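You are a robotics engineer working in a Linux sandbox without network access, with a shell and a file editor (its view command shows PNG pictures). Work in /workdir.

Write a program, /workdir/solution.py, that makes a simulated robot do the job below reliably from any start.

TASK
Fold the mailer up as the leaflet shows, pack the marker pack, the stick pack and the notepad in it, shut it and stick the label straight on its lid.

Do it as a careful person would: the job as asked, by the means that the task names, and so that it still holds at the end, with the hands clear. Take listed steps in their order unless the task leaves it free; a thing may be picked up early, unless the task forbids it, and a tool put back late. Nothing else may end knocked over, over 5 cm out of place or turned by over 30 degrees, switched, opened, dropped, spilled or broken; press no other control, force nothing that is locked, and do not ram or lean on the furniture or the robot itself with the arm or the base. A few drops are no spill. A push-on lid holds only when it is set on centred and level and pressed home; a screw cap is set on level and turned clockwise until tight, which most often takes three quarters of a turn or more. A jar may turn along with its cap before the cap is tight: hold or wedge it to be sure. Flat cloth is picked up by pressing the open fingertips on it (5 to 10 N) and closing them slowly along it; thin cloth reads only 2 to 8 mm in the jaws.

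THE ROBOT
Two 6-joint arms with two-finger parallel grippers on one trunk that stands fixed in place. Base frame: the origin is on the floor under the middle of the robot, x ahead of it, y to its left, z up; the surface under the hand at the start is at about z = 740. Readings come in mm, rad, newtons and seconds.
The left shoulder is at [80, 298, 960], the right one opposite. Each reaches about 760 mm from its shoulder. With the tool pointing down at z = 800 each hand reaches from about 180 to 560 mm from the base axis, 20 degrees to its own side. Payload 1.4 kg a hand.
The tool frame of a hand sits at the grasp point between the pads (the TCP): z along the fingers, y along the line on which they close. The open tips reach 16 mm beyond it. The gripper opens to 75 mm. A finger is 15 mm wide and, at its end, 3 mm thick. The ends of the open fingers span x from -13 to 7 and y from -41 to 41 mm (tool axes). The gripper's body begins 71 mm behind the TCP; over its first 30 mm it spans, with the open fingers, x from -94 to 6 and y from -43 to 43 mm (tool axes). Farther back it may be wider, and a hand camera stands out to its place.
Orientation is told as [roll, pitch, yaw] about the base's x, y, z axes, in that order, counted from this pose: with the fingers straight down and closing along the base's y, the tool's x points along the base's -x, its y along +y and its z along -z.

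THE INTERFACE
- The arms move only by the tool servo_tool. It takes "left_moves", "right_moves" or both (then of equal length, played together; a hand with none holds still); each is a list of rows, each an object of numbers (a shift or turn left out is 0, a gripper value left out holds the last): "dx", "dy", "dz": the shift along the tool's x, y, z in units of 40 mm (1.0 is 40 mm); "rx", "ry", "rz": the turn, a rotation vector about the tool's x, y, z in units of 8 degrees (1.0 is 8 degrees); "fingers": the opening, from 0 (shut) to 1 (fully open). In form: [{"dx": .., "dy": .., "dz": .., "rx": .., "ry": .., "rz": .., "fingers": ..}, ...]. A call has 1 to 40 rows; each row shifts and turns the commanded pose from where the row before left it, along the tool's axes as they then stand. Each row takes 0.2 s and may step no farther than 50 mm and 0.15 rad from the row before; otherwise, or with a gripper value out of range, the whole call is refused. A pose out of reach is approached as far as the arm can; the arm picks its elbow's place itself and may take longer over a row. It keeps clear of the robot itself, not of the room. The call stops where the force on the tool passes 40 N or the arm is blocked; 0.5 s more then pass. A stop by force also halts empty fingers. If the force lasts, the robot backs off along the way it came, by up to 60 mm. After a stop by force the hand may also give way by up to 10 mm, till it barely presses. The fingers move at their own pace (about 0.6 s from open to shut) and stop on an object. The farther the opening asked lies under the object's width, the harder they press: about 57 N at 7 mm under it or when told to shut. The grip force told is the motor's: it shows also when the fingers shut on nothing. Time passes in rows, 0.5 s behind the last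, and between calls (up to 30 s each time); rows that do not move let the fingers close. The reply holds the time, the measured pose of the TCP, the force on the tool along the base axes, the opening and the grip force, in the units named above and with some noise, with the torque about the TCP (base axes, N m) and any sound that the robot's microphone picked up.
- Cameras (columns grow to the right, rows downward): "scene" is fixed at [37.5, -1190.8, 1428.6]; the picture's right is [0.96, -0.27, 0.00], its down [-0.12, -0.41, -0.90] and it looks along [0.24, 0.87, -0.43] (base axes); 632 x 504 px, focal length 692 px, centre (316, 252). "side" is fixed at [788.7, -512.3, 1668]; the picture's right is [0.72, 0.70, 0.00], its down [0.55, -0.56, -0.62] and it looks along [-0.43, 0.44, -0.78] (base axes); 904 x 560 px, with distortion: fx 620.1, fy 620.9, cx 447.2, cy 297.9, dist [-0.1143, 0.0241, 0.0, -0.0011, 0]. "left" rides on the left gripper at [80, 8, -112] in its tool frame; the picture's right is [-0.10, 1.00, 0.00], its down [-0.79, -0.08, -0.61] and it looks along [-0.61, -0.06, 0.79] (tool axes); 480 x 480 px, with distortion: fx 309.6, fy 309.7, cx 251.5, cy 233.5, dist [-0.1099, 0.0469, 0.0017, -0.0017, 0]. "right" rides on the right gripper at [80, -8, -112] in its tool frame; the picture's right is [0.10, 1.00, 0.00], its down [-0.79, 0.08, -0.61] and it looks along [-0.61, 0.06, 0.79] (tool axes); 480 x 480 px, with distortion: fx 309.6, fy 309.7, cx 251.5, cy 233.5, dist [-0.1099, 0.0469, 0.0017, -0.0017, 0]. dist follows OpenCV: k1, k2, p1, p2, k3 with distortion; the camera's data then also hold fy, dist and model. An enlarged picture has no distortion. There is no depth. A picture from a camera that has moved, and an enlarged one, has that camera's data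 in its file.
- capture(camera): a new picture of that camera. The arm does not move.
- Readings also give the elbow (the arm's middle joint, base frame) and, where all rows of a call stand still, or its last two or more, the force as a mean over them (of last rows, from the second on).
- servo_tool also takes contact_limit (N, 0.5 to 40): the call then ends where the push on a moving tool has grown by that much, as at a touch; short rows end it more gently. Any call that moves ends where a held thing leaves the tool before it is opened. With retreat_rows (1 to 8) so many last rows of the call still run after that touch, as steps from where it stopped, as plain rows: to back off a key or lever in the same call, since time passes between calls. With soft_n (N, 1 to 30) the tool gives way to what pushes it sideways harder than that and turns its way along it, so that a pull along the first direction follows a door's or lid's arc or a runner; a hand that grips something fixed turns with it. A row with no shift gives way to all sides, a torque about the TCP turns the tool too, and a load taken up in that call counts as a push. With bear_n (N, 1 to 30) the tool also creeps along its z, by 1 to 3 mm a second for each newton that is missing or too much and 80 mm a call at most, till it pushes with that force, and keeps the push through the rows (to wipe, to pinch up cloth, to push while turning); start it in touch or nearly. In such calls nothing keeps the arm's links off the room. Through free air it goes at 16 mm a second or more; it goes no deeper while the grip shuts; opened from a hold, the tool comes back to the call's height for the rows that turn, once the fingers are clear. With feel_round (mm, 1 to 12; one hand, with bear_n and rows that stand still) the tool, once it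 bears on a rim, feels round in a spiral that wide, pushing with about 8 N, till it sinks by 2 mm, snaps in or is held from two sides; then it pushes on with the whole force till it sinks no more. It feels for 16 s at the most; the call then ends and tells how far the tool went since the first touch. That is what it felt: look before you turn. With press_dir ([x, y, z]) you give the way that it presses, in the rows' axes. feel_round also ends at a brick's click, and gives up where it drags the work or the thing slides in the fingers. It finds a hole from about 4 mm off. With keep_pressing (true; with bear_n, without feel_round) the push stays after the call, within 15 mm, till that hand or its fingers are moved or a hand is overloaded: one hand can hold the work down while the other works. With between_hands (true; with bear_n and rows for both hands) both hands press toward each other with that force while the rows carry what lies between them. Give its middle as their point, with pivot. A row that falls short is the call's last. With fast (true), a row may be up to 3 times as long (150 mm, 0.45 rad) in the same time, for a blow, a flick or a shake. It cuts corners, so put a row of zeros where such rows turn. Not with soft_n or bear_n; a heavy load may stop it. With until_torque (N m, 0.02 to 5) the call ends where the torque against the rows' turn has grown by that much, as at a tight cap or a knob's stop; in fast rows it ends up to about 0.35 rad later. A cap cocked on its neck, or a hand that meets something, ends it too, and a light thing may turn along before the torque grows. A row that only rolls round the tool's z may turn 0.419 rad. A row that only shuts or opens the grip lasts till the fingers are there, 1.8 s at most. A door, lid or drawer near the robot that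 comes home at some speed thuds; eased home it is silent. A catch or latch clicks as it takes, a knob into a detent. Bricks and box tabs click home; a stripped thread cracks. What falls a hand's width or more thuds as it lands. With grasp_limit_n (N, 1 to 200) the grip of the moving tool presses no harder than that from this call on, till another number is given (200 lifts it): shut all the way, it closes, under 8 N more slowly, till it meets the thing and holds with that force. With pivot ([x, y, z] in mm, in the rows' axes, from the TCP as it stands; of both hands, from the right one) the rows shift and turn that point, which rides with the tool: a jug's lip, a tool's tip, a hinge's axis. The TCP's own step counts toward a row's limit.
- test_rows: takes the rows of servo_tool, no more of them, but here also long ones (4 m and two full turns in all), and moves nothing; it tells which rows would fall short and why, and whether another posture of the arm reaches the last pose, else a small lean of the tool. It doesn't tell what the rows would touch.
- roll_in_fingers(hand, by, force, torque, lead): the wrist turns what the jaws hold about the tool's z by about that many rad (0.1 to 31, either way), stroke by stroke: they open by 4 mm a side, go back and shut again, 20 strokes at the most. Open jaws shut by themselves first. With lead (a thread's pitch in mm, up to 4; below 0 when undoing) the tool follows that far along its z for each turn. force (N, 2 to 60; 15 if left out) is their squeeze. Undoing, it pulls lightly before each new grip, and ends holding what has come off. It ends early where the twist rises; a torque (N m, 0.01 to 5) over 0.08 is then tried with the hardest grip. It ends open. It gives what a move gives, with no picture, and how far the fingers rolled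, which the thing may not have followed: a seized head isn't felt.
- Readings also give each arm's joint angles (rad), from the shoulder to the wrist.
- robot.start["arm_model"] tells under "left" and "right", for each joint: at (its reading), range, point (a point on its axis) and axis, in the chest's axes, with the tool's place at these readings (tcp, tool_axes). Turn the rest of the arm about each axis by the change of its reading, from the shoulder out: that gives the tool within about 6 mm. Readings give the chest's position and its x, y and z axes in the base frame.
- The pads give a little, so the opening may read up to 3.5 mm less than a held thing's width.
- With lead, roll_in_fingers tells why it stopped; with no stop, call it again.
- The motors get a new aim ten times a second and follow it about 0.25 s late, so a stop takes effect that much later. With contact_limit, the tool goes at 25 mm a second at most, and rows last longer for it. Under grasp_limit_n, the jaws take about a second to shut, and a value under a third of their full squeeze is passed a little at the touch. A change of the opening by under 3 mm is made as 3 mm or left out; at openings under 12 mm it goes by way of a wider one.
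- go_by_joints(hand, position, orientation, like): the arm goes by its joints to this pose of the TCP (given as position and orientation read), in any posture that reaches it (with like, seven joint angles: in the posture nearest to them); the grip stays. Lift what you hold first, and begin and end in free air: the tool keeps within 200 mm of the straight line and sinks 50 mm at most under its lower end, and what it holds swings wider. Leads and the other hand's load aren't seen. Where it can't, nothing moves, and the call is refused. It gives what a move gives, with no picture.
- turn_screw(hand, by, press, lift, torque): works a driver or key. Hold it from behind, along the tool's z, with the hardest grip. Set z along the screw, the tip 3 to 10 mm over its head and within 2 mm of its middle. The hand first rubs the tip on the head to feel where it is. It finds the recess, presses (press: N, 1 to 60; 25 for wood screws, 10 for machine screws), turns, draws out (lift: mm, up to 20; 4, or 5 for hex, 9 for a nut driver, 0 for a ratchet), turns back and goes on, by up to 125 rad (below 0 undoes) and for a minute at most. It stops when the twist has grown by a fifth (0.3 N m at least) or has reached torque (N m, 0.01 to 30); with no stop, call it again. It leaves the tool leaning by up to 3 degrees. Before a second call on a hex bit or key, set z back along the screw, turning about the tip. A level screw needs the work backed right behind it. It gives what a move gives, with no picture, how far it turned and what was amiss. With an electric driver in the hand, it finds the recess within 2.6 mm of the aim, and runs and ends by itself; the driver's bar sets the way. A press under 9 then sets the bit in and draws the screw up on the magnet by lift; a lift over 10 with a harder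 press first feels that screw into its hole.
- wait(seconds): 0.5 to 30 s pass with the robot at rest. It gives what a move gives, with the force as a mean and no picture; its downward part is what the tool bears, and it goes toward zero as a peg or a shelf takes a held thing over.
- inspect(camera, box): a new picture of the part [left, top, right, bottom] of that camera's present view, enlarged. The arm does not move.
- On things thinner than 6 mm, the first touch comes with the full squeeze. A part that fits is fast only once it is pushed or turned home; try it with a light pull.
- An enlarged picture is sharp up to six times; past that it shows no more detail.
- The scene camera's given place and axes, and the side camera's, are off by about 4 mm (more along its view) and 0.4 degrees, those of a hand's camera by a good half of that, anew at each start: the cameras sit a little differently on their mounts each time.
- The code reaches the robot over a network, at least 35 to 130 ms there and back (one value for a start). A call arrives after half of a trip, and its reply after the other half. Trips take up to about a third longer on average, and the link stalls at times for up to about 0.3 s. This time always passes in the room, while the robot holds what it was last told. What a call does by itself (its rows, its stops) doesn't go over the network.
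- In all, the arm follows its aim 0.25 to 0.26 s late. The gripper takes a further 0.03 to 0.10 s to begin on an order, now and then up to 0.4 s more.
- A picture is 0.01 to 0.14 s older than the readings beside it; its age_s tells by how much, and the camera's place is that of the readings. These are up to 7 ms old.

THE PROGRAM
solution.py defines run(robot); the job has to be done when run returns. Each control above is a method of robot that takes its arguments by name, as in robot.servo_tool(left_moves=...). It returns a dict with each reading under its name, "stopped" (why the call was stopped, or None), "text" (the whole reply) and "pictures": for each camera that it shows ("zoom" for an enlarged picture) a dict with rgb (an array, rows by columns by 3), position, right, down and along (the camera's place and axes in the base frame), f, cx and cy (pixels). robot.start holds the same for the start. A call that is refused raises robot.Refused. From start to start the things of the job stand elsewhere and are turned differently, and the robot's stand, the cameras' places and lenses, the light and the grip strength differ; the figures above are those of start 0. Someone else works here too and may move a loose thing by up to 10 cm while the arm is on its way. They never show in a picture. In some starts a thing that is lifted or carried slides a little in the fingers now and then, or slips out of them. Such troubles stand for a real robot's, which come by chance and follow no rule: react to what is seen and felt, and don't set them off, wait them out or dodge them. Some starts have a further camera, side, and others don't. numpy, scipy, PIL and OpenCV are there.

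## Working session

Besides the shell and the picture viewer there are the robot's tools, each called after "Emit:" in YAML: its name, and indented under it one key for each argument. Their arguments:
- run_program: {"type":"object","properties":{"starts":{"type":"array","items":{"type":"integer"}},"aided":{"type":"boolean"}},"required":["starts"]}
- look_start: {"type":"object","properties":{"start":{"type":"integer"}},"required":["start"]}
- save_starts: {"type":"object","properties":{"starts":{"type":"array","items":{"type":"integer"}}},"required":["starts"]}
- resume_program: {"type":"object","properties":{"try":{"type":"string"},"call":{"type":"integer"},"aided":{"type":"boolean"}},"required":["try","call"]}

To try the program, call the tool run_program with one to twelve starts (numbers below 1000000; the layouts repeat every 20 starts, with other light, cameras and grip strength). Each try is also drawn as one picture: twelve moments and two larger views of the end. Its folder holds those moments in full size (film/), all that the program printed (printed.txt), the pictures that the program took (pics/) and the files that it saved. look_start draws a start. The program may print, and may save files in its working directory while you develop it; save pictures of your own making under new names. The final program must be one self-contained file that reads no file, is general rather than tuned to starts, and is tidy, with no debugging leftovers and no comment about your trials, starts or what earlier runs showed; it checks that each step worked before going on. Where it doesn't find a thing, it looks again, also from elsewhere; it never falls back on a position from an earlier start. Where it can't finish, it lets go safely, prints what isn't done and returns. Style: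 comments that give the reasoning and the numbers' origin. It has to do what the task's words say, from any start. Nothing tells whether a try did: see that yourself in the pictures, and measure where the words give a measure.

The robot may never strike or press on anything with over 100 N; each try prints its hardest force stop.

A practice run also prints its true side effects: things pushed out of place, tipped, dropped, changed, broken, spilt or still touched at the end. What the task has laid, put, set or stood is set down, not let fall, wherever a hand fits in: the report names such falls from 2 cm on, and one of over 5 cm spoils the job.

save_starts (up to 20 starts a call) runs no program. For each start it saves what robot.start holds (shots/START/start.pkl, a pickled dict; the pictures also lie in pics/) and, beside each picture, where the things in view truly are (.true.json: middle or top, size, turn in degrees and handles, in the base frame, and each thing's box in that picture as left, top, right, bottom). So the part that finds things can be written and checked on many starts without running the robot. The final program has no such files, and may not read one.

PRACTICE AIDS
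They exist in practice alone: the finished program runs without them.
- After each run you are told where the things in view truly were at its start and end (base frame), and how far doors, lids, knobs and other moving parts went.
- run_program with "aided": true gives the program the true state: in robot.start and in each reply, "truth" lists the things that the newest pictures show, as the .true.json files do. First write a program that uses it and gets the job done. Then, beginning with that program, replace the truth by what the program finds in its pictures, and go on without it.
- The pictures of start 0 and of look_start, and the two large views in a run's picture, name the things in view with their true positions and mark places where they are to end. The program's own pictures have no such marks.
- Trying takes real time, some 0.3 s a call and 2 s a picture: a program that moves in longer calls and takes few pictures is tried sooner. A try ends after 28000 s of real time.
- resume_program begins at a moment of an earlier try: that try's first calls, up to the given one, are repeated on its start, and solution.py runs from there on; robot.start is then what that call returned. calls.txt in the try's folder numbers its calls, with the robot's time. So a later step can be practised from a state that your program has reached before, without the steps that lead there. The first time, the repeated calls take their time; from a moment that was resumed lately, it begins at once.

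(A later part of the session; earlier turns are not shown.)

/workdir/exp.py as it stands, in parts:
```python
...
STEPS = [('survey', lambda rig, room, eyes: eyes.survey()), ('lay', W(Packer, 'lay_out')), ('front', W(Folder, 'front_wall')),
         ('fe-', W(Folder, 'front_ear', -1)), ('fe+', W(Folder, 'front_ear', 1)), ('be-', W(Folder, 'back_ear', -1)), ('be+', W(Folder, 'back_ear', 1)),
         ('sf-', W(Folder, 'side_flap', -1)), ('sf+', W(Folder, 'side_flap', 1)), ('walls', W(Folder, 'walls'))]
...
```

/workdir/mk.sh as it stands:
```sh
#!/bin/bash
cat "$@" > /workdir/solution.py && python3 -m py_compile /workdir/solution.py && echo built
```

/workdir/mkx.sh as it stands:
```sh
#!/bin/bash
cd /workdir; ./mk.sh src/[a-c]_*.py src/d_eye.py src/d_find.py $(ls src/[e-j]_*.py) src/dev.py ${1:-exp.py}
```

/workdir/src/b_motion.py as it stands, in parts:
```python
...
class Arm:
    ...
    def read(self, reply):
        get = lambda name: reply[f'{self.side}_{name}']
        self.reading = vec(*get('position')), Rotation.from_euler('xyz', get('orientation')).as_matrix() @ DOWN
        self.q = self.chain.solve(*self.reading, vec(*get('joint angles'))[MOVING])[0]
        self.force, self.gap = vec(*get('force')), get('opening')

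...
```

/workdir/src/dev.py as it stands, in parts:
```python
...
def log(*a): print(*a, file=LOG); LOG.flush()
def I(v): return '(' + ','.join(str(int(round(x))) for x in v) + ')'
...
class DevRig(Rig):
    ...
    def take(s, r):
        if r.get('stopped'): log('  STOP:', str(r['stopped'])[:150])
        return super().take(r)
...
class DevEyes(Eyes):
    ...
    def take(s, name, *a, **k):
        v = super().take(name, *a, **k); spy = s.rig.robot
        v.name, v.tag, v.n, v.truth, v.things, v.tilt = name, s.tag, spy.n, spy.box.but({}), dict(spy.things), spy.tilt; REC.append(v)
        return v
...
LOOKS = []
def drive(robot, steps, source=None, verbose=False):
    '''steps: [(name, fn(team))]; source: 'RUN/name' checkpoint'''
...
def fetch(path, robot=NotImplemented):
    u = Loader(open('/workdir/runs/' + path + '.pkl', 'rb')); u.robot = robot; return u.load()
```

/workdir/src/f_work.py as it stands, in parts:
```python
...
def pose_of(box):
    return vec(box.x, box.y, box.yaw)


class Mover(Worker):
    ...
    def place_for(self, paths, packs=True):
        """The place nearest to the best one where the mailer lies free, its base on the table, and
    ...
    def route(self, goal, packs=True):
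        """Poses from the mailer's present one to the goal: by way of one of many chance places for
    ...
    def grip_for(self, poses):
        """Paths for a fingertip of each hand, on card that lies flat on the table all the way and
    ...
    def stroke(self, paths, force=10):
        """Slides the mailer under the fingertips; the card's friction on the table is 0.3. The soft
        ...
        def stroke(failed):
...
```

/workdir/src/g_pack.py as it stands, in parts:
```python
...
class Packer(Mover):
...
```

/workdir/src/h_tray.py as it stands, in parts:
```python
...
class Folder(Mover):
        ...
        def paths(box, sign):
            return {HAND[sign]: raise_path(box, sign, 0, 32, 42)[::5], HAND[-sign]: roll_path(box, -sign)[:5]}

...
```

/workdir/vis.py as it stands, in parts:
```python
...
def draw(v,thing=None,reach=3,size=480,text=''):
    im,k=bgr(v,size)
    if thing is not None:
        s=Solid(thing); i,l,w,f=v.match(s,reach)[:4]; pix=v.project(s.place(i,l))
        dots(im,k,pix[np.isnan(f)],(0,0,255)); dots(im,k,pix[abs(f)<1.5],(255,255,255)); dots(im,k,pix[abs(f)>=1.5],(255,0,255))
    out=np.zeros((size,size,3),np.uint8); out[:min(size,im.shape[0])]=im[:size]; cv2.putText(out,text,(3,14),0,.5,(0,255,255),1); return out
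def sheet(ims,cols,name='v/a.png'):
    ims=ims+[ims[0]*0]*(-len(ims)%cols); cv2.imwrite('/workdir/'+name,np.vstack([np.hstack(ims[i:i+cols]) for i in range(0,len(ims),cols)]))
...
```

View /workdir/v/a.png

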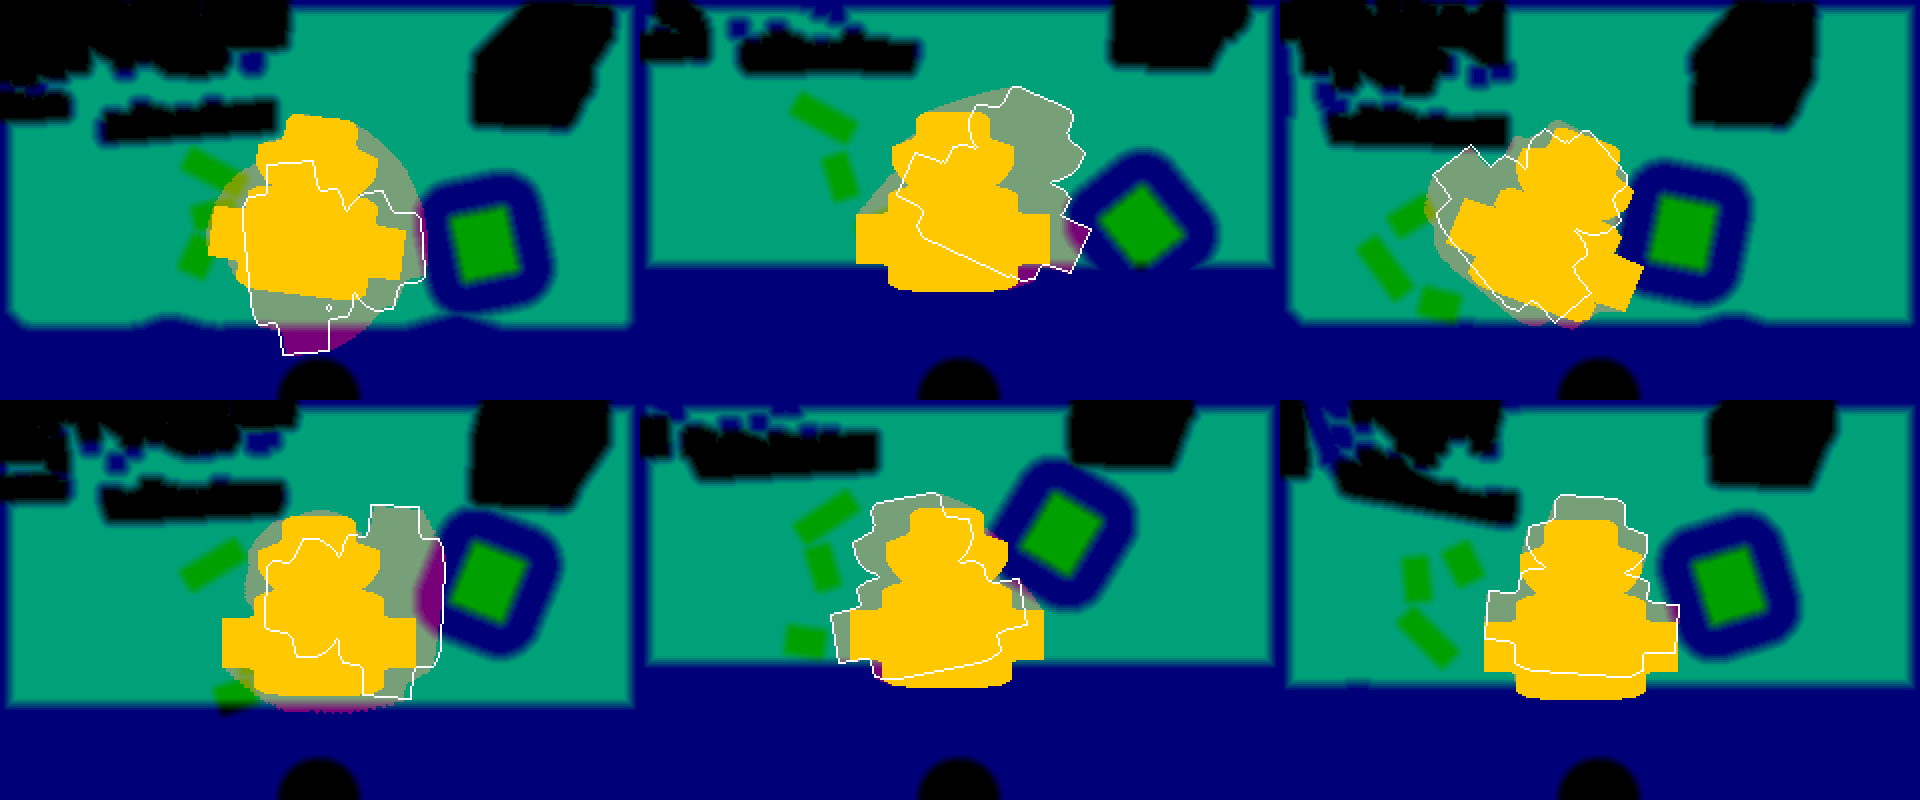

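Emit:
run_program:
  starts: [0,2,9,14]
  aided: true

```text
start 0: the program ran to its end; ended at 1236 s after 736 calls; force stops 3, the hardest at 60 N; side effects: none; picture: runs/084_start0/film.png
truly, at the start (base frame, mm): mailer middle [355.0, 52.0, 741.0], turned -175.0 degrees; marker pack middle [563.0, 260.0, 750.0], turned -115.0 degrees; mailer inside top [355.0, 48.0, 743.0], turned -175.0 degrees; stick pack middle [463.0, 258.0, 750.0], turned 108.0 degrees; notepad middle [357.0, 299.0, 749.0], turned -25.0 degrees; label middle [359.0, -420.0, 815.0], turned -77.0 degrees; mailer front wall middle [346.0, 148.0, 741.0], turned to 0.0 degrees (shut 90.0, open 0.0); mailer right back ear middle [234.0, -54.0, 741.0], turned to 0.0 degrees (shut 90.0, open 0.0); mailer right lid wing middle [255.0, -150.0, 741.0], turned to 0.0 degrees (shut 90.0, open 0.0); mailer left front ear middle [475.0, 158.0, 741.0], turned to -0.0 degrees (shut 90.0, open 0.0); mailer back wall middle [363.0, -44.0, 741.0], turned to -0.0 degrees (shut 90.0, open 0.0); mailer right front ear middle [218.0, 136.0, 741.0], turned to -0.0 degrees (shut 90.0, open 0.0); mailer right outer wall middle [219.0, 41.0, 741.0], turned to -0.0 degrees (shut 90.0, open 0.0); mailer right wall top middle [183.0, 37.0, 741.0], turned to -0.0 degrees (shut 90.0, open 0.0); mailer lid middle [371.0, -139.0, 741.0], turned to 0.0 degrees (shut 90.0, open 0.0); mailer right inner wall middle [148.0, 35.0, 741.0], turned to -0.0 degrees (shut 90.0, open 0.0)
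truly, at the end (base frame, mm): mailer middle [358.0, 22.0, 741.0], turned -99.0 degrees; marker pack middle [551.0, 371.0, 750.0], turned -89.0 degrees; mailer inside top [362.0, 22.0, 743.0], turned -99.0 degrees; stick pack middle [473.0, 386.0, 750.0], turned 88.0 degrees; notepad middle [370.0, 390.0, 749.0], turned -30.0 degrees; label middle [359.0, -420.0, 815.0], turned -77.0 degrees; mailer left lid wing middle [441.0, 127.0, 870.0], turned to 0.8 degrees (shut 90.0, open 0.0); mailer tuck flap middle [426.0, 12.0, 960.0], turned to -0.0 degrees (shut 90.0, open 0.0); mailer right lid wing middle [407.0, -103.0, 870.0], turned to -0.2 degrees (shut 90.0, open 0.0); mailer lid middle [424.0, 12.0, 869.0], turned to -0.7 degrees (shut 90.0, open 0.0); mailer left wall top middle [373.0, 121.0, 807.0], turned to 89.0 degrees (shut 90.0, open 0.0); mailer right inner wall middle [332.0, -153.0, 794.0], turned to 59.9 degrees (shut 90.0, open 0.0); mailer left back ear middle [408.0, 116.0, 773.0], turned to 89.6 degrees (shut 90.0, open 0.0); mailer left outer wall middle [374.0, 125.0, 774.0], turned to 89.6 degrees (shut 90.0, open 0.0); mailer right back ear middle [379.0, -79.0, 773.0], turned to 95.9 degrees (shut 90.0, open 0.0); mailer left inner wall middle [373.0, 118.0, 775.0], turned to 90.4 degrees (shut 90.0, open 0.0)
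truly, parts that move: mailer front wall turns from 90 (shut) to 0 (open) degrees: 0 at the start, 0 to 152.5 on the way, 91.2 at the end; mailer right back ear turns from 90 (shut) to 0 (open) degrees: 0 at the start, 0 to 164.3 on the way, 95.9 at the end; mailer right lid wing turns from 90 (shut) to 0 (open) degrees: 0 at the start, -0.2 to 0.7 on the way, -0.2 at the end; mailer left front ear turns from 90 (shut) to 0 (open) degrees: -0 at the start, -50.1 to 156.1 on the way, 89.6 at the end; mailer back wall turns from 90 (shut) to 0 (open) degrees: -0 at the start, -0 to 91.2 on the way, 89.2 at the end; mailer right front ear turns from 90 (shut) to 0 (open) degrees: -0 at the start, -50.1 to 157.6 on the way, 85.2 at the end; mailer right outer wall turns from 90 (shut) to 0 (open) degrees: -0 at the start, -0 to 44.8 on the way, 16.5 at the end; mailer right wall top turns from 90 (shut) to 0 (open) degrees: -0 at the start, -0 to 16.3 on the way, 4.6 at the end

start 2: the program ran to its end; ended at 903 s after 516 calls; force stops 0; side effects: none; picture: runs/084_start2/film.png
truly, at the start (base frame, mm): mailer middle [383.0, 50.0, 741.0], turned -91.0 degrees; marker pack middle [549.0, 373.0, 750.0], turned 176.0 degrees; mailer inside top [387.0, 50.0, 743.0], turned -91.0 degrees; stick pack middle [503.0, 534.0, 750.0], turned -147.0 degrees; notepad middle [352.0, 505.0, 749.0], turned 48.0 degrees; label middle [478.0, -359.0, 815.0], turned -59.0 degrees; label feeder middle [513.0, -338.0, 777.0], turned -59.0 degrees; mailer left inner wall middle [386.0, 257.0, 741.0], turned to 0.0 degrees (shut 90.0, open 0.0); mailer left front ear middle [290.0, 180.0, 741.0], turned to -0.0 degrees (shut 90.0, open 0.0); mailer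 left wall top middle [385.0, 221.0, 741.0], turned to 0.0 degrees (shut 90.0, open 0.0); mailer left outer wall middle [385.0, 186.0, 741.0], turned to 0.0 degrees (shut 90.0, open 0.0); mailer right inner wall middle [380.0, -158.0, 741.0], turned to 0.0 degrees (shut 90.0, open 0.0); mailer right wall top middle [380.0, -122.0, 741.0], turned to 0.0 degrees (shut 90.0, open 0.0); mailer left back ear middle [480.0, 177.0, 741.0], turned to 0.0 degrees (shut 90.0, open 0.0); mailer front wall middle [287.0, 51.0, 741.0], turned to 0.0 degrees (shut 90.0, open 0.0); mailer right outer wall middle [381.0, -86.0, 741.0], turned to 0.0 degrees (shut 90.0, open 0.0)
truly, at the end (base frame, mm): mailer middle [368.0, 29.0, 741.0], turned -103.0 degrees; marker pack middle [549.0, 373.0, 750.0], turned 176.0 degrees; mailer inside top [372.0, 28.0, 743.0], turned -103.0 degrees; stick pack middle [503.0, 534.0, 750.0], turned -147.0 degrees; notepad middle [352.0, 505.0, 749.0], turned 48.0 degrees; label middle [478.0, -359.0, 815.0], turned -59.0 degrees; mailer left lid wing middle [462.0, 128.0, 870.0], turned to 1.0 degrees (shut 90.0, open 0.0); mailer tuck flap middle [441.0, 13.0, 960.0], turned to -0.0 degrees (shut 90.0, open 0.0); mailer right lid wing middle [412.0, -100.0, 870.0], turned to -1.4 degrees (shut 90.0, open 0.0); mailer lid middle [437.0, 14.0, 869.0], turned to -0.7 degrees (shut 90.0, open 0.0); mailer left wall top middle [390.0, 127.0, 807.0], turned to 87.9 degrees (shut 90.0, open 0.0); mailer right inner wall middle [330.0, -141.0, 796.0], turned to 58.1 degrees (shut 90.0, open 0.0); mailer right back ear middle [382.0, -76.0, 774.0], turned to 90.7 degrees (shut 90.0, open 0.0); mailer left back ear middle [426.0, 119.0, 774.0], turned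 to 89.6 degrees (shut 90.0, open 0.0); mailer left outer wall middle [391.0, 130.0, 774.0], turned to 89.6 degrees (shut 90.0, open 0.0); mailer left inner wall middle [389.0, 123.0, 775.0], turned to 91.5 degrees (shut 90.0, open 0.0)
truly, parts that move: mailer left inner wall turns from 90 (shut) to 0 (open) degrees: 0 at the start, 0 to 129.2 on the way, 91.5 at the end; mailer left front ear turns from 90 (shut) to 0 (open) degrees: -0 at the start, -52.5 to 156.4 on the way, 89.6 at the end; mailer left wall top turns from 90 (shut) to 0 (open) degrees: 0 at the start, 0 to 89.1 on the way, 87.9 at the end; mailer left outer wall turns from 90 (shut) to 0 (open) degrees: 0 at the start, 0 to 90.5 on the way, 89.6 at the end; mailer right inner wall turns from 90 (shut) to 0 (open) degrees: 0 at the start, 0 to 117.3 on the way, 58.1 at the end; mailer right wall top turns from 90 (shut) to 0 (open) degrees: 0 at the start, -0.1 to 20.6 on the way, 9.1 at the end; mailer left back ear turns from 90 (shut) to 0 (open) degrees: 0 at the start, 0 to 162.7 on the way, 89.6 at the end; mailer front wall turns from 90 (shut) to 0 (open) degrees: 0 at the start, 0 to 153.2 on the way, 89.7 at the end

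start 9: the program ran to its end; ended at 2542 s after 1493 calls; force stops 2, the hardest at 49 N; side effects: none; picture: runs/084_start9/film.png
truly, at the start (base frame, mm): mailer middle [457.0, -36.0, 741.0], turned 125.0 degrees; marker pack middle [607.0, 297.0, 750.0], turned 131.0 degrees; mailer inside top [454.0, -38.0, 743.0], turned 125.0 degrees; stick pack middle [335.0, 258.0, 750.0], turned -106.0 degrees; notepad middle [605.0, 156.0, 749.0], turned 139.0 degrees; label middle [458.0, -408.0, 815.0], turned -78.0 degrees; mailer lid middle [300.0, -145.0, 741.0], turned to 0.0 degrees (shut 90.0, open 0.0); mailer back wall middle [378.0, -91.0, 741.0], turned to -0.0 degrees (shut 90.0, open 0.0); mailer right lid wing middle [233.0, -51.0, 741.0], turned to 0.0 degrees (shut 90.0, open 0.0); mailer right back ear middle [305.0, 15.0, 741.0], turned to 0.0 degrees (shut 90.0, open 0.0); mailer right inner wall middle [339.0, 134.0, 741.0], turned to 0.0 degrees (shut 90.0, open 0.0); mailer tuck flap middle [225.0, -198.0, 741.0], turned to -0.0 degrees (shut 90.0, open 0.0); mailer left lid wing middle [366.0, -242.0, 741.0], turned to 0.0 degrees (shut 90.0, open 0.0); mailer right wall top middle [359.0, 105.0, 741.0], turned to 0.0 degrees (shut 90.0, open 0.0); mailer left back ear middle [453.0, -196.0, 741.0], turned to 0.0 degrees (shut 90.0, open 0.0); mailer right outer wall middle [379.0, 76.0, 741.0], turned to 0.0 degrees (shut 90.0, open 0.0)
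truly, at the end (base frame, mm): mailer middle [388.0, -6.0, 742.0], turned -93.0 degrees; marker pack middle [607.0, 297.0, 750.0], turned 131.0 degrees; mailer inside top [392.0, -7.0, 743.0], turned -93.0 degrees; stick pack middle [374.0, 387.0, 750.0], turned -91.0 degrees; notepad middle [455.0, 356.0, 749.0], turned 149.0 degrees; label middle [458.0, -408.0, 815.0], turned -78.0 degrees; mailer front wall middle [292.0, -1.0, 742.0], turned to 0.0 degrees (shut 90.0, open 0.0); mailer right front ear middle [286.0, -130.0, 742.0], turned to 0.1 degrees (shut 90.0, open 0.0); mailer right wall top middle [379.0, -178.0, 742.0], turned to -0.1 degrees (shut 90.0, open 0.0); mailer right outer wall middle [380.0, -142.0, 742.0], turned to 0.1 degrees (shut 90.0, open 0.0); mailer right inner wall middle [377.0, -213.0, 742.0], turned to 0.1 degrees (shut 90.0, open 0.0); mailer left front ear middle [300.0, 127.0, 742.0], turned to 0.1 degrees (shut 90.0, open 0.0); mailer left outer wall middle [395.0, 129.0, 742.0], turned to 0.1 degrees (shut 90.0, open 0.0); mailer right back ear middle [476.0, -140.0, 742.0], turned to 0.1 degrees (shut 90.0, open 0.0); mailer left wall top middle [397.0, 165.0, 742.0], turned to -0.0 degrees (shut 90.0, open 0.0); mailer left inner wall middle [399.0, 201.0, 742.0], turned to 0.0 degrees (shut 90.0, open 0.0)
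truly, parts that move: mailer lid turns from 90 (shut) to 0 (open) degrees: 0 at the start, 0 to 0 on the way, -0 at the end; mailer back wall turns from 90 (shut) to 0 (open) degrees: -0 at the start, -0.1 to -0 on the way, 0 at the end; mailer right lid wing turns from 90 (shut) to 0 (open) degrees: 0 at the start, 0 to 0.1 on the way, 0.1 at the end; mailer right back ear turns from 90 (shut) to 0 (open) degrees: 0 at the start, 0 to 0.1 on the way, 0.1 at the end; mailer right inner wall turns from 90 (shut) to 0 (open) degrees: 0 at the start, 0 to 0.1 on the way, 0.1 at the end; mailer tuck flap turns from 90 (shut) to 0 (open) degrees: -0 at the start, -0 to -0 on the way, 0 at the end; mailer left lid wing turns from 90 (shut) to 0 (open) degrees: 0 at the start, 0 to 0.1 on the way, 0.1 at the end; mailer right wall top turns from 90 (shut) to 0 (open) degrees: 0 at the start, -0.1 to 0.3 on the way, -0.1 at the end

start 14: the program ran to its end; ended at 851 s after 471 calls; force stops 0; side effects: none; picture: runs/084_start14/film.png
truly, at the start (base frame, mm): mailer middle [448.0, 75.0, 741.0], turned -79.0 degrees; marker pack middle [699.0, 331.0, 750.0], turned -55.0 degrees; mailer inside top [451.0, 76.0, 743.0], turned -79.0 degrees; stick pack middle [575.0, 340.0, 750.0], turned -163.0 degrees; notepad middle [391.0, 382.0, 749.0], turned -98.0 degrees; label middle [639.0, -242.0, 815.0], turned -122.0 degrees; mailer right front ear middle [379.0, -69.0, 741.0], turned to -0.0 degrees (shut 90.0, open 0.0); mailer front wall middle [353.0, 57.0, 741.0], turned to 0.0 degrees (shut 90.0, open 0.0); mailer right outer wall middle [474.0, -58.0, 741.0], turned to 0.0 degrees (shut 90.0, open 0.0); mailer right wall top middle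 [481.0, -93.0, 741.0], turned to 0.0 degrees (shut 90.0, open 0.0); mailer left front ear middle [329.0, 183.0, 741.0], turned to -0.0 degrees (shut 90.0, open 0.0); mailer right inner wall middle [488.0, -128.0, 741.0], turned to 0.0 degrees (shut 90.0, open 0.0); mailer left outer wall middle [421.0, 209.0, 741.0], turned to 0.0 degrees (shut 90.0, open 0.0); mailer right back ear middle [566.0, -33.0, 741.0], turned to 0.0 degrees (shut 90.0, open 0.0); mailer back wall middle [542.0, 94.0, 741.0], turned to -0.0 degrees (shut 90.0, open 0.0); mailer left inner wall middle [407.0, 278.0, 741.0], turned to 0.0 degrees (shut 90.0, open 0.0)
truly, at the end (base frame, mm): mailer middle [404.0, 35.0, 741.0], turned -90.0 degrees; marker pack middle [699.0, 331.0, 750.0], turned -55.0 degrees; mailer inside top [408.0, 35.0, 743.0], turned -90.0 degrees; stick pack middle [575.0, 340.0, 750.0], turned -163.0 degrees; notepad middle [391.0, 382.0, 749.0], turned -98.0 degrees; label middle [639.0, -242.0, 815.0], turned -122.0 degrees; mailer tuck flap middle [473.0, 36.0, 960.0], turned to -0.0 degrees (shut 90.0, open 0.0); mailer left lid wing middle [469.0, 152.0, 870.0], turned to 1.2 degrees (shut 90.0, open 0.0); mailer right lid wing middle [472.0, -81.0, 870.0], turned to -0.2 degrees (shut 90.0, open 0.0); mailer left wall top middle [403.0, 135.0, 807.0], turned to 88.2 degrees (shut 90.0, open 0.0); mailer lid middle [471.0, 36.0, 869.0], turned to -0.7 degrees (shut 90.0, open 0.0); mailer right wall top middle [405.0, -65.0, 806.0], turned to 93.1 degrees (shut 90.0, open 0.0); mailer left inner wall middle [403.0, 132.0, 775.0], turned to 91.2 degrees (shut 90.0, open 0.0); mailer left outer wall middle [403.0, 139.0, 774.0], turned to 89.6 degrees (shut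 90.0, open 0.0); mailer left front ear middle [368.0, 135.0, 773.0], turned to 89.6 degrees (shut 90.0, open 0.0); mailer right outer wall middle [405.0, -68.0, 774.0], turned to 89.6 degrees (shut 90.0, open 0.0)
truly, parts that move: mailer right front ear turns from 90 (shut) to 0 (open) degrees: -0 at the start, -45.4 to 155.7 on the way, 89.6 at the end; mailer front wall turns from 90 (shut) to 0 (open) degrees: 0 at the start, -0.1 to 151.2 on the way, 89.4 at the end; mailer right outer wall turns from 90 (shut) to 0 (open) degrees: 0 at the start, 0 to 90.5 on the way, 89.6 at the end; mailer right wall top turns from 90 (shut) to 0 (open) degrees: 0 at the start, -0.4 to 93.7 on the way, 93.1 at the end; mailer left front ear turns from 90 (shut) to 0 (open) degrees: -0 at the start, -45.4 to 156.4 on the way, 89.6 at the end; mailer right inner wall turns from 90 (shut) to 0 (open) degrees: 0 at the start, -0.1 to 133.9 on the way, 86.2 at the end; mailer left outer wall turns from 90 (shut) to 0 (open) degrees: 0 at the start, 0 to 90.5 on the way, 89.6 at the end; mailer right back ear turns from 90 (shut) to 0 (open) degrees: 0 at the start, 0 to 159.6 on the way, 89.6 at the end
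```

```bash
cd /workdir; for s in 14 2; do echo "#### $s"; cut -c1-200 runs/084_start$s/log.txt; done
```

```text
#### 14
== survey done, call 110, 155s real, clock 171
 #118 look 4 [448,75,-79] 
 #135 look 4 [408,37,-88] 
 #152 look 4 [401,33,-90] 
== lay done, call 152, 230s real, clock 237
  #164 touch left -4.7
 #174 look 3 [402,34,-91] front=9
 #190 look 4 [402,34,-91] front=89 frontE+=-22 frontE-=-22
== front done, call 190, 332s real, clock 311
 #212 look 4 [402,35,-91] front=89 frontE+=-22 frontE-=91
== fe- done, call 212, 417s real, clock 367
 #234 look 4 [400,33,-91] front=89 frontE+=91 frontE-=91 backE-=1
== fe+ done, call 234, 504s real, clock 422
  #244 touch left -0.2
 #254 look 3 [400,33,-91] front=89 frontE+=91 frontE-=91 backE-=11 wing-=1
 #267 look 4 [400,33,-91] front=89 frontE+=91 frontE-=91 backE-=94 wing-=1
== be- done, call 267, 598s real, clock 492
  #277 touch right 0.1
 #287 look 3 [400,33,-91] front=89 frontE+=91 backE+=10 frontE-=90 backE-=94 wing-=1
 #300 look 4 [400,33,-91] front=89 frontE+=91 backE+=95 frontE-=90 backE-=94 wing-=1
== be+ done, call 300, 686s real, clock 558
  #309 touch left 0.2
 #319 look 3 [400,33,-91] front=89 frontE+=91 backE+=95 frontE-=90 backE-=94 top-=5 inner-=25 wing-=1
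  #323 touch left 1.5
 #335 look 4 [400,33,-91] front=89 frontE+=91 backE+=95 frontE-=90 backE-=94 outer-=23 top-=6 inner-=36 wing-=1
== sf- done, call 335, 774s real, clock 620
  #345 touch right 0.1
 #355 look 3 [400,33,-91] front=89 frontE+=91 backE+=95 inner+=24 frontE-=90 backE-=94 outer-=23 top-=6 inner-=36 wing-=1
  #359 touch right 1.6
 #371 look 4 [400,33,-91] front=89 frontE+=91 backE+=95 outer+=24 inner+=39 frontE-=90 backE-=94 outer-=23 top-=6 inner-=36 wing-=1
== sf+ done, call 371, 862s real, clock 690
 #381 look 3 [399,36,-92] front=89 back=26 frontE+=91 backE+=89 outer+=24 inner+=38 frontE-=90 backE-=94 outer-=23 top-=6 inner-=36 wing-=1
 #393 look 3 [393,36,-91] front=89 back=50 frontE+=91 backE+=89 outer+=24 inner+=38 frontE-=90 backE-=90 outer-=23 top-=6 inner-=36 wing-=1
 #408 look 3 [397,38,-91] front=89 back=87 lid=-2 frontE+=91 backE+=90 outer+=24 inner+=38 frontE-=90 backE-=90 outer-=23 top-=6 inner-=36 wing-=1
 #438 look 4 [400,37,-90] front=89 back=87 lid=-2 frontE+=91 backE+=90 outer+=24 inner+=38 frontE-=90 backE-=90 outer-=90 top-=88 inner-=91 wing-=1
 #471 look 4 [404,35,-90] front=89 back=89 frontE+=90 backE+=90 outer+=90 top+=93 inner+=86 frontE-=90 backE-=90 outer-=90 top-=88 inner-=91 wing-=1
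== walls done, call 471, 1162s real, clock 850
#### 2
== survey done, call 110, 155s real, clock 169
 #118 look 4 [383,50,-91] 
 #135 look 4 [381,39,-93] 
 #152 look 4 [380,35,-94] 
 #169 look 4 [380,35,-95] 
== lay done, call 169, 251s real, clock 251
  #181 touch left -4.5
 #191 look 3 [381,37,-95] front=9
 #207 look 4 [381,37,-95] front=90 frontE+=-27 frontE-=-27
== front done, call 207, 359s real, clock 320
 #229 look 4 [380,38,-94] front=90 frontE+=-27 frontE-=91
== fe- done, call 229, 441s real, clock 373
 #251 look 4 [379,36,-94] front=90 frontE+=90 frontE-=91
== fe+ done, call 251, 535s real, clock 428
  #260 touch left 0.6
 #270 look 3 [379,36,-94] front=90 frontE+=90 frontE-=91 backE-=9
 #283 look 4 [380,36,-94] front=90 frontE+=90 frontE-=91 backE-=97
== be- done, call 283, 620s real, clock 492
  #292 touch right 0.7
 #302 look 3 [380,36,-94] front=90 frontE+=90 backE+=10 frontE-=91 backE-=97
 #315 look 4 [380,36,-94] front=90 frontE+=90 backE+=94 frontE-=91 backE-=97
== be+ done, call 315, 702s real, clock 556
  #324 touch left 0.8
 #334 look 3 [379,36,-94] front=90 frontE+=90 backE+=94 frontE-=91 backE-=97 top-=4 inner-=30
  #337 touch left 2.3
 #349 look 4 [379,36,-94] front=90 frontE+=90 backE+=94 frontE-=91 backE-=97 outer-=24 top-=4 inner-=39
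== sf- done, call 349, 785s real, clock 620
  #359 touch right -0.1
 #369 look 3 [379,36,-94] front=90 frontE+=90 backE+=94 top+=6 inner+=21 frontE-=91 backE-=97 outer-=24 top-=4 inner-=39
  #374 touch right 1.0
 #387 look 4 [379,36,-94] front=90 frontE+=90 backE+=94 outer+=21 top+=8 inner+=37 frontE-=91 backE-=97 outer-=24 top-=4 inner-=39
== sf+ done, call 387, 875s real, clock 689
 #397 look 3 [377,36,-95] front=90 back=22 frontE+=90 backE+=89 outer+=21 top+=8 inner+=37 frontE-=91 backE-=97 outer-=24 top-=4 inner-=39
 #409 look 3 [366,37,-94] front=90 back=50 frontE+=90 backE+=90 outer+=21 top+=8 inner+=37 frontE-=91 backE-=90 outer-=23 top-=4 inner-=39
 #424 look 3 [373,37,-95] front=90 back=87 frontE+=90 backE+=89 outer+=20 top+=8 inner+=36 frontE-=91 backE-=90 outer-=23 top-=4 inner-=39
 #454 look 4 [376,35,-95] front=90 back=87 lid=-2 frontE+=90 backE+=89 outer+=20 top+=8 inner+=36 wing+=-2 frontE-=90 backE-=90 outer-=90 top-=88 inner-=91
  STOP: stopped in row 12 (right hand): the held thing left the tool; the commanded pose is now the measured one
 #516 look 4 [368,29,-103] front=90 back=88 frontE+=94 backE+=91 outer+=17 top+=9 inner+=58 wing+=-1 frontE-=90 backE-=90 outer-=90 top-=88 inner-=92
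Traceback (most recent call last):
  File "solution.py", line 1962, in drive
    eyes.tag = name; fn(rig, room, eyes); log(f'== {name} done, call {spy.n}, {time.time() - t0:.0f}s real, clock {rig.reply["clock"]:.0f}')
                     ~~^^^^^^^^^^^^^^^^^
  File "solution.py", line 1986, in <lambda>
    W = lambda cls, name, *a: (lambda *t: getattr(cls(*t), name)(*a))
                                          ~~~~~~~~~~~~~~~~~~~~~~^^^^
  File "solution.py", line 1884, in walls
    raise Unfinished('the tabs did not click')
<run_path>.Unfinished: the tabs did not click
```

```bash
cd /workdir && echo "#### 0"; cut -c1-170 runs/084_start0/log.txt | awk '/== lay/{p=1} !p||/STOP|walls|sf\+|IK|HANDS|leant/{print} /sf\+ done/{p=0}' | head -60; echo "#### 9"; cut -c1-150 runs/084_start9/log.txt | head -60
```

```text
#### 0
== survey done, call 110, 157s real, clock 168
 #113 notepad seen (358,299,155) err (1,0,0) z9 t0
 #126 notepad seen (368,395,150) err (-2,5,0) z9 t0
 #129 stick pack seen (460,262,110) err (-3,4,2) z10 t0
 #142 stick pack seen (476,387,88) err (3,1,0) z10 t0
 #145 marker pack seen (566,258,66) err (3,-2,1) z10 t0
 #158 marker pack seen (556,374,92) err (6,2,2) z10 t0
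 #166 look 4 [355,52,-175] 
 #183 look 4 [351,53,-174] 
 #200 look 4 [351,53,-174] 
 #218 look 4 [358,61,-176] 
  STOP: stopped in row 2 (left hand): the force on the tool passed its limit at 42 N (the readings are from after the stop); the commanded pose is now the mea
  #221 press l(-97,-113,2) e(-31,-3,2) F(0,0,15) o1 r(147,111,36) e(59,-21,36) F(1,0,-1) o0   right hand out of reach, approached as far as the arm can: row 1 (row 1: the
 #235 look 4 [340,46,-174] 
 #252 look 4 [345,60,-174] 
  STOP: stopped in row 12 (left hand): the force on the tool passed its limit at 60 N (the readings are from after the stop); the commanded pose is now the me
  #253 travel l(-93,-94,3) e(-27,16,-25) F(3,0,4) o0    > at=(346,57,-174,0)
 #269 look 4 [332,63,-171] 
  STOP: stopped in row 2 (right hand): the force on the tool passed its limit at 46 N (the readings are from after the stop); the commanded pose is now the me
  #272 press l(-51,-101,-3) e(37,-13,-3) F(-5,-4,13) o0 r(97,127,3) e(9,-5,3) F(1,4,11) o0   right hand out of reach, approached as far as the arm can: row 2 (row 2: the 
 #286 look 4 [376,65,-136] 
 #303 look 4 [378,40,-105] 
 #320 look 4 [379,34,-100] 
 #337 look 4 [379,33,-100] 
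 #354 look 4 [380,32,-99] 
== sf+ done, call 598, 1239s real, clock 1024
 #608 look 3 [368,30,-99] front=89 back=26 frontE+=91 backE+=92 outer+=20 top+=4 inner+=41 frontE-=92 backE-=97 outer-=24 top-=9 inner-=33
 #620 look 3 [362,31,-99] front=89 back=49 frontE+=91 backE+=92 outer+=20 top+=4 inner+=41 frontE-=92 backE-=91 outer-=24 top-=9 inner-=33
 #635 look 3 [362,30,-99] front=89 back=87 frontE+=91 backE+=90 outer+=20 top+=4 inner+=41 frontE-=92 backE-=91 outer-=24 top-=9 inner-=33
  STOP: stopped in row 3 (left hand): the held thing left the tool; the commanded pose is now the measured one
  STOP: stopped in row 1 (left hand): the held thing left the tool; the commanded pose is now the measured one
 #676 look 4 [361,27,-95] front=89 back=87 lid=-1 frontE+=91 backE+=91 outer+=20 top+=4 inner+=41 frontE-=90 backE-=90 outer-=90 top-=89 inner-=90
 #736 look 4 [358,22,-99] front=91 back=89 frontE+=85 backE+=96 outer+=16 top+=5 inner+=60 frontE-=90 backE-=90 outer-=90 top-=89 inner-=90
Traceback (most recent call last):
  File "solution.py", line 1962, in drive
    eyes.tag = name; fn(rig, room, eyes); log(f'== {name} done, call {spy.n}, {time.time() - t0:.0f}s real, clock {rig.reply["clock"]:.0f}')
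                     ~~^^^^^^^^^^^^^^^^^
  File "solution.py", line 1986, in <lambda>
    W = lambda cls, name, *a: (lambda *t: getattr(cls(*t), name)(*a))
                                          ~~~~~~~~~~~~~~~~~~~~~~^^^^
  File "solution.py", line 1884, in walls
    raise Unfinished('the tabs did not click')
<run_path>.Unfinished: the tabs did not click

#### 9
== survey done, call 110, 157s real, clock 168
 #113 stick pack seen (335,260,75) err (0,2,1) z10 t0
 #126 stick pack seen (372,388,88) err (-2,1,-1) z10 t0
 #129 notepad seen (615,145,138) err (10,-11,-1) z9 t0
 #142 notepad seen (455,355,148) err (0,-1,-1) z9 t0
 #150 look 4 [457,-36,125] 
 #167 look 4 [405,-52,138] 
 #184 look 4 [397,-52,141] 
 #202 look 4 [395,-53,141] 
 #220 look 4 [391,-57,143] 
 #238 look 4 [388,-60,144] 
 #256 look 4 [388,-60,144] 
 #274 look 4 [388,-60,144] 
 #292 look 4 [388,-60,144] 
 #310 look 4 [388,-60,144] 
 #328 look 4 [388,-60,144] 
 #346 look 4 [388,-60,144] 
 #364 look 4 [388,-60,144] 
 #382 look 4 [388,-60,144] 
 #400 look 4 [388,-60,144] 
== lay done, call 400, 617s real, clock 690
 #418 look 4 [388,-60,144] 
 #436 look 4 [388,-60,144] 
 #454 look 4 [388,-60,144] 
 #472 look 4 [388,-60,144] 
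 #490 look 4 [388,-60,144] 
 #508 look 4 [388,-60,144] 
 #526 look 4 [388,-60,144] 
 #544 look 4 [388,-60,144] 
 #562 look 4 [388,-60,144] 
 #580 look 4 [388,-60,144] 
 #598 look 4 [388,-60,144] 
 #616 look 4 [388,-60,144] 
 #634 look 4 [388,-60,144] 
 #652 look 4 [388,-60,144] 
  #658 travel l(12,-172,18) e(17,-34,-2) F(-4,-2,-1) o34  IK198  > at=(388,-60,144,0)
  #659 touch l(13,-172,4) e(18,-33,-1) F(1,0,1) o34  IK198  > 
  #660 touch l(13,-172,1) e(18,-33,-2) F(3,1,1) o34  IK198  > 
  #661 touch l(12,-172,0) e(17,-33,-1) F(3,0,6) o37  IK198  > 
  #662 touch l(12,-171,0) e(17,-33,1) F(6,-1,8) o37  IK198  > 
  #662 touch left 0.6
  #663 peel l(19,-141,3) e(24,-12,3) F(0,-1,1) o37  IK203  > 
  #664 peel l(22,-120,11) e(27,8,11) F(5,1,1) o37 r(78,61,1) e(53,36,4) F(4,10,27) o0  IK203  > 
  #665 peel l(27,-110,42) e(32,11,12) F(1,0,-2) o37 r(78,61,1) e(53,36,4) F(5,11,27) o0  IK223  > 
  #667 peel l(9,-184,20) e(14,-34,1) F(5,2,0) o37 r(77,66,-1) e(52,41,2) F(4,0,28) o0  IK193  > 
 #672 look 3 [388,-60,144] 
 #681 look 4 [388,-60,144] 
 #698 look 4 [388,-60,144] 
 #716 look 4 [388,-60,144] 
 #734 look 4 [388,-60,144] 
 #752 look 4 [388,-60,144] 
 #770 look 4 [388,-60,144] 
 #788 look 4 [388,-60,144] 
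 #806 look 4 [388,-60,144] 
 #824 look 4 [388,-60,144] 
 #842 look 4 [388,-60,144] 
 #860 look 4 [388,-60,144] 
 #878 look 4 [388,-60,144] 
 #896 look 4 [388,-60,144] 
 #914 look 4 [388,-60,144] 
```

```bash
cd /workdir && sed -n '168,176p;219,223p' runs/084_start0/calls.txt | cut -c1-260; cat > t1.py <<'E'
exec(open('vis.py').read())
ims=[]
for r,ks in (('084_start0',(1,3)),('084_start9',(2,6))):
    L=fetch(r+'/looks')
    for k in ks:
        for v in L[k]['views']: ims.append(draw(v,L[k]['truth'],size=400,text=f"{r[-2:]} {L[k]['n']} {v.name}"))
sheet(ims,4)
E
python3 t1.py
```

```text
168 271.2 s servo_tool
169 272.2 s servo_tool
170 273.0 s servo_tool
171 273.8 s servo_tool
172 277.7 s servo_tool
173 278.5 s servo_tool
174 279.4 s servo_tool
175 281.2 s servo_tool
176 283.8 s servo_tool
219 349.1 s servo_tool
220 353.0 s servo_tool
221 354.2 s servo_tool
222 355.1 s servo_tool
223 355.9 s servo_tool
```

View /workdir/v/a.png

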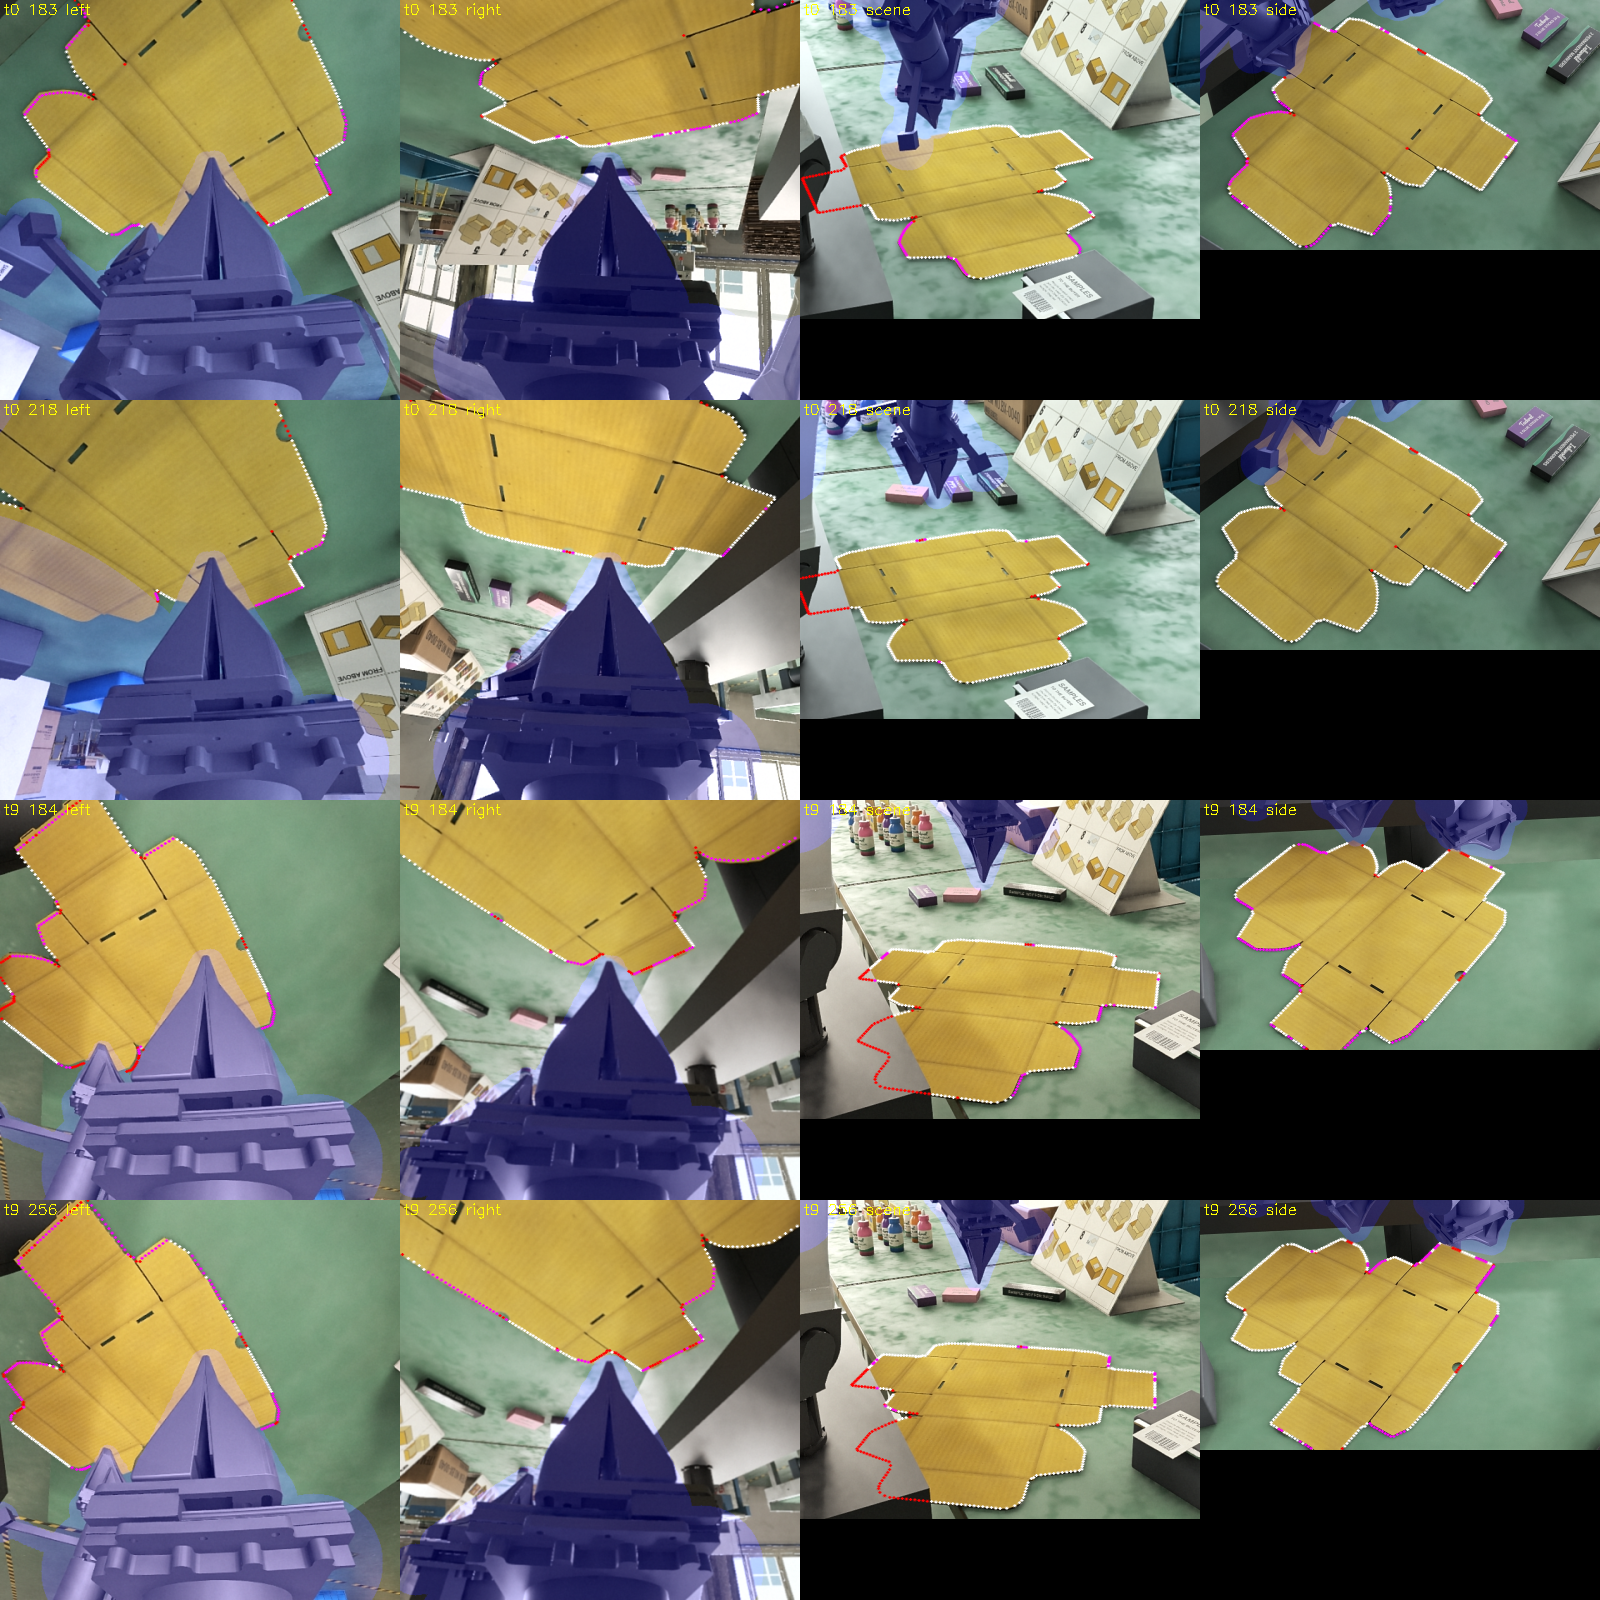

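```bash
cd /workdir && cat > exp.py <<'E'
def one(rig, room, eyes):
    P = Packer(rig, room, eyes); goal = P.place_for(tray_paths); poses = np.vstack([pose_of(P.box), P.route(goal)])
    log(I(pose_of(goal)), [I(p) for p in poses[::4]])
    length = np.linalg.norm(np.diff(poses, axis=0) * (1, 1, 3), axis=1).cumsum()
    part = poses[:2 + np.searchsorted(length, 170)]; paths = P.grip_for(part)
    log({s: (I(p[0].at), I(p[-1].at)) for s, p in paths.items()})
    old = P.let_go
    def lg(*a):
        eyes.take('side'); eyes.take('scene'); old(*a)
    P.let_go = lg
    P.stroke(paths)
def run(robot):
    drive(robot, [('x', one)], '084_start9/cp_lay', True)
E
./mkx.sh
```

```text
built
```

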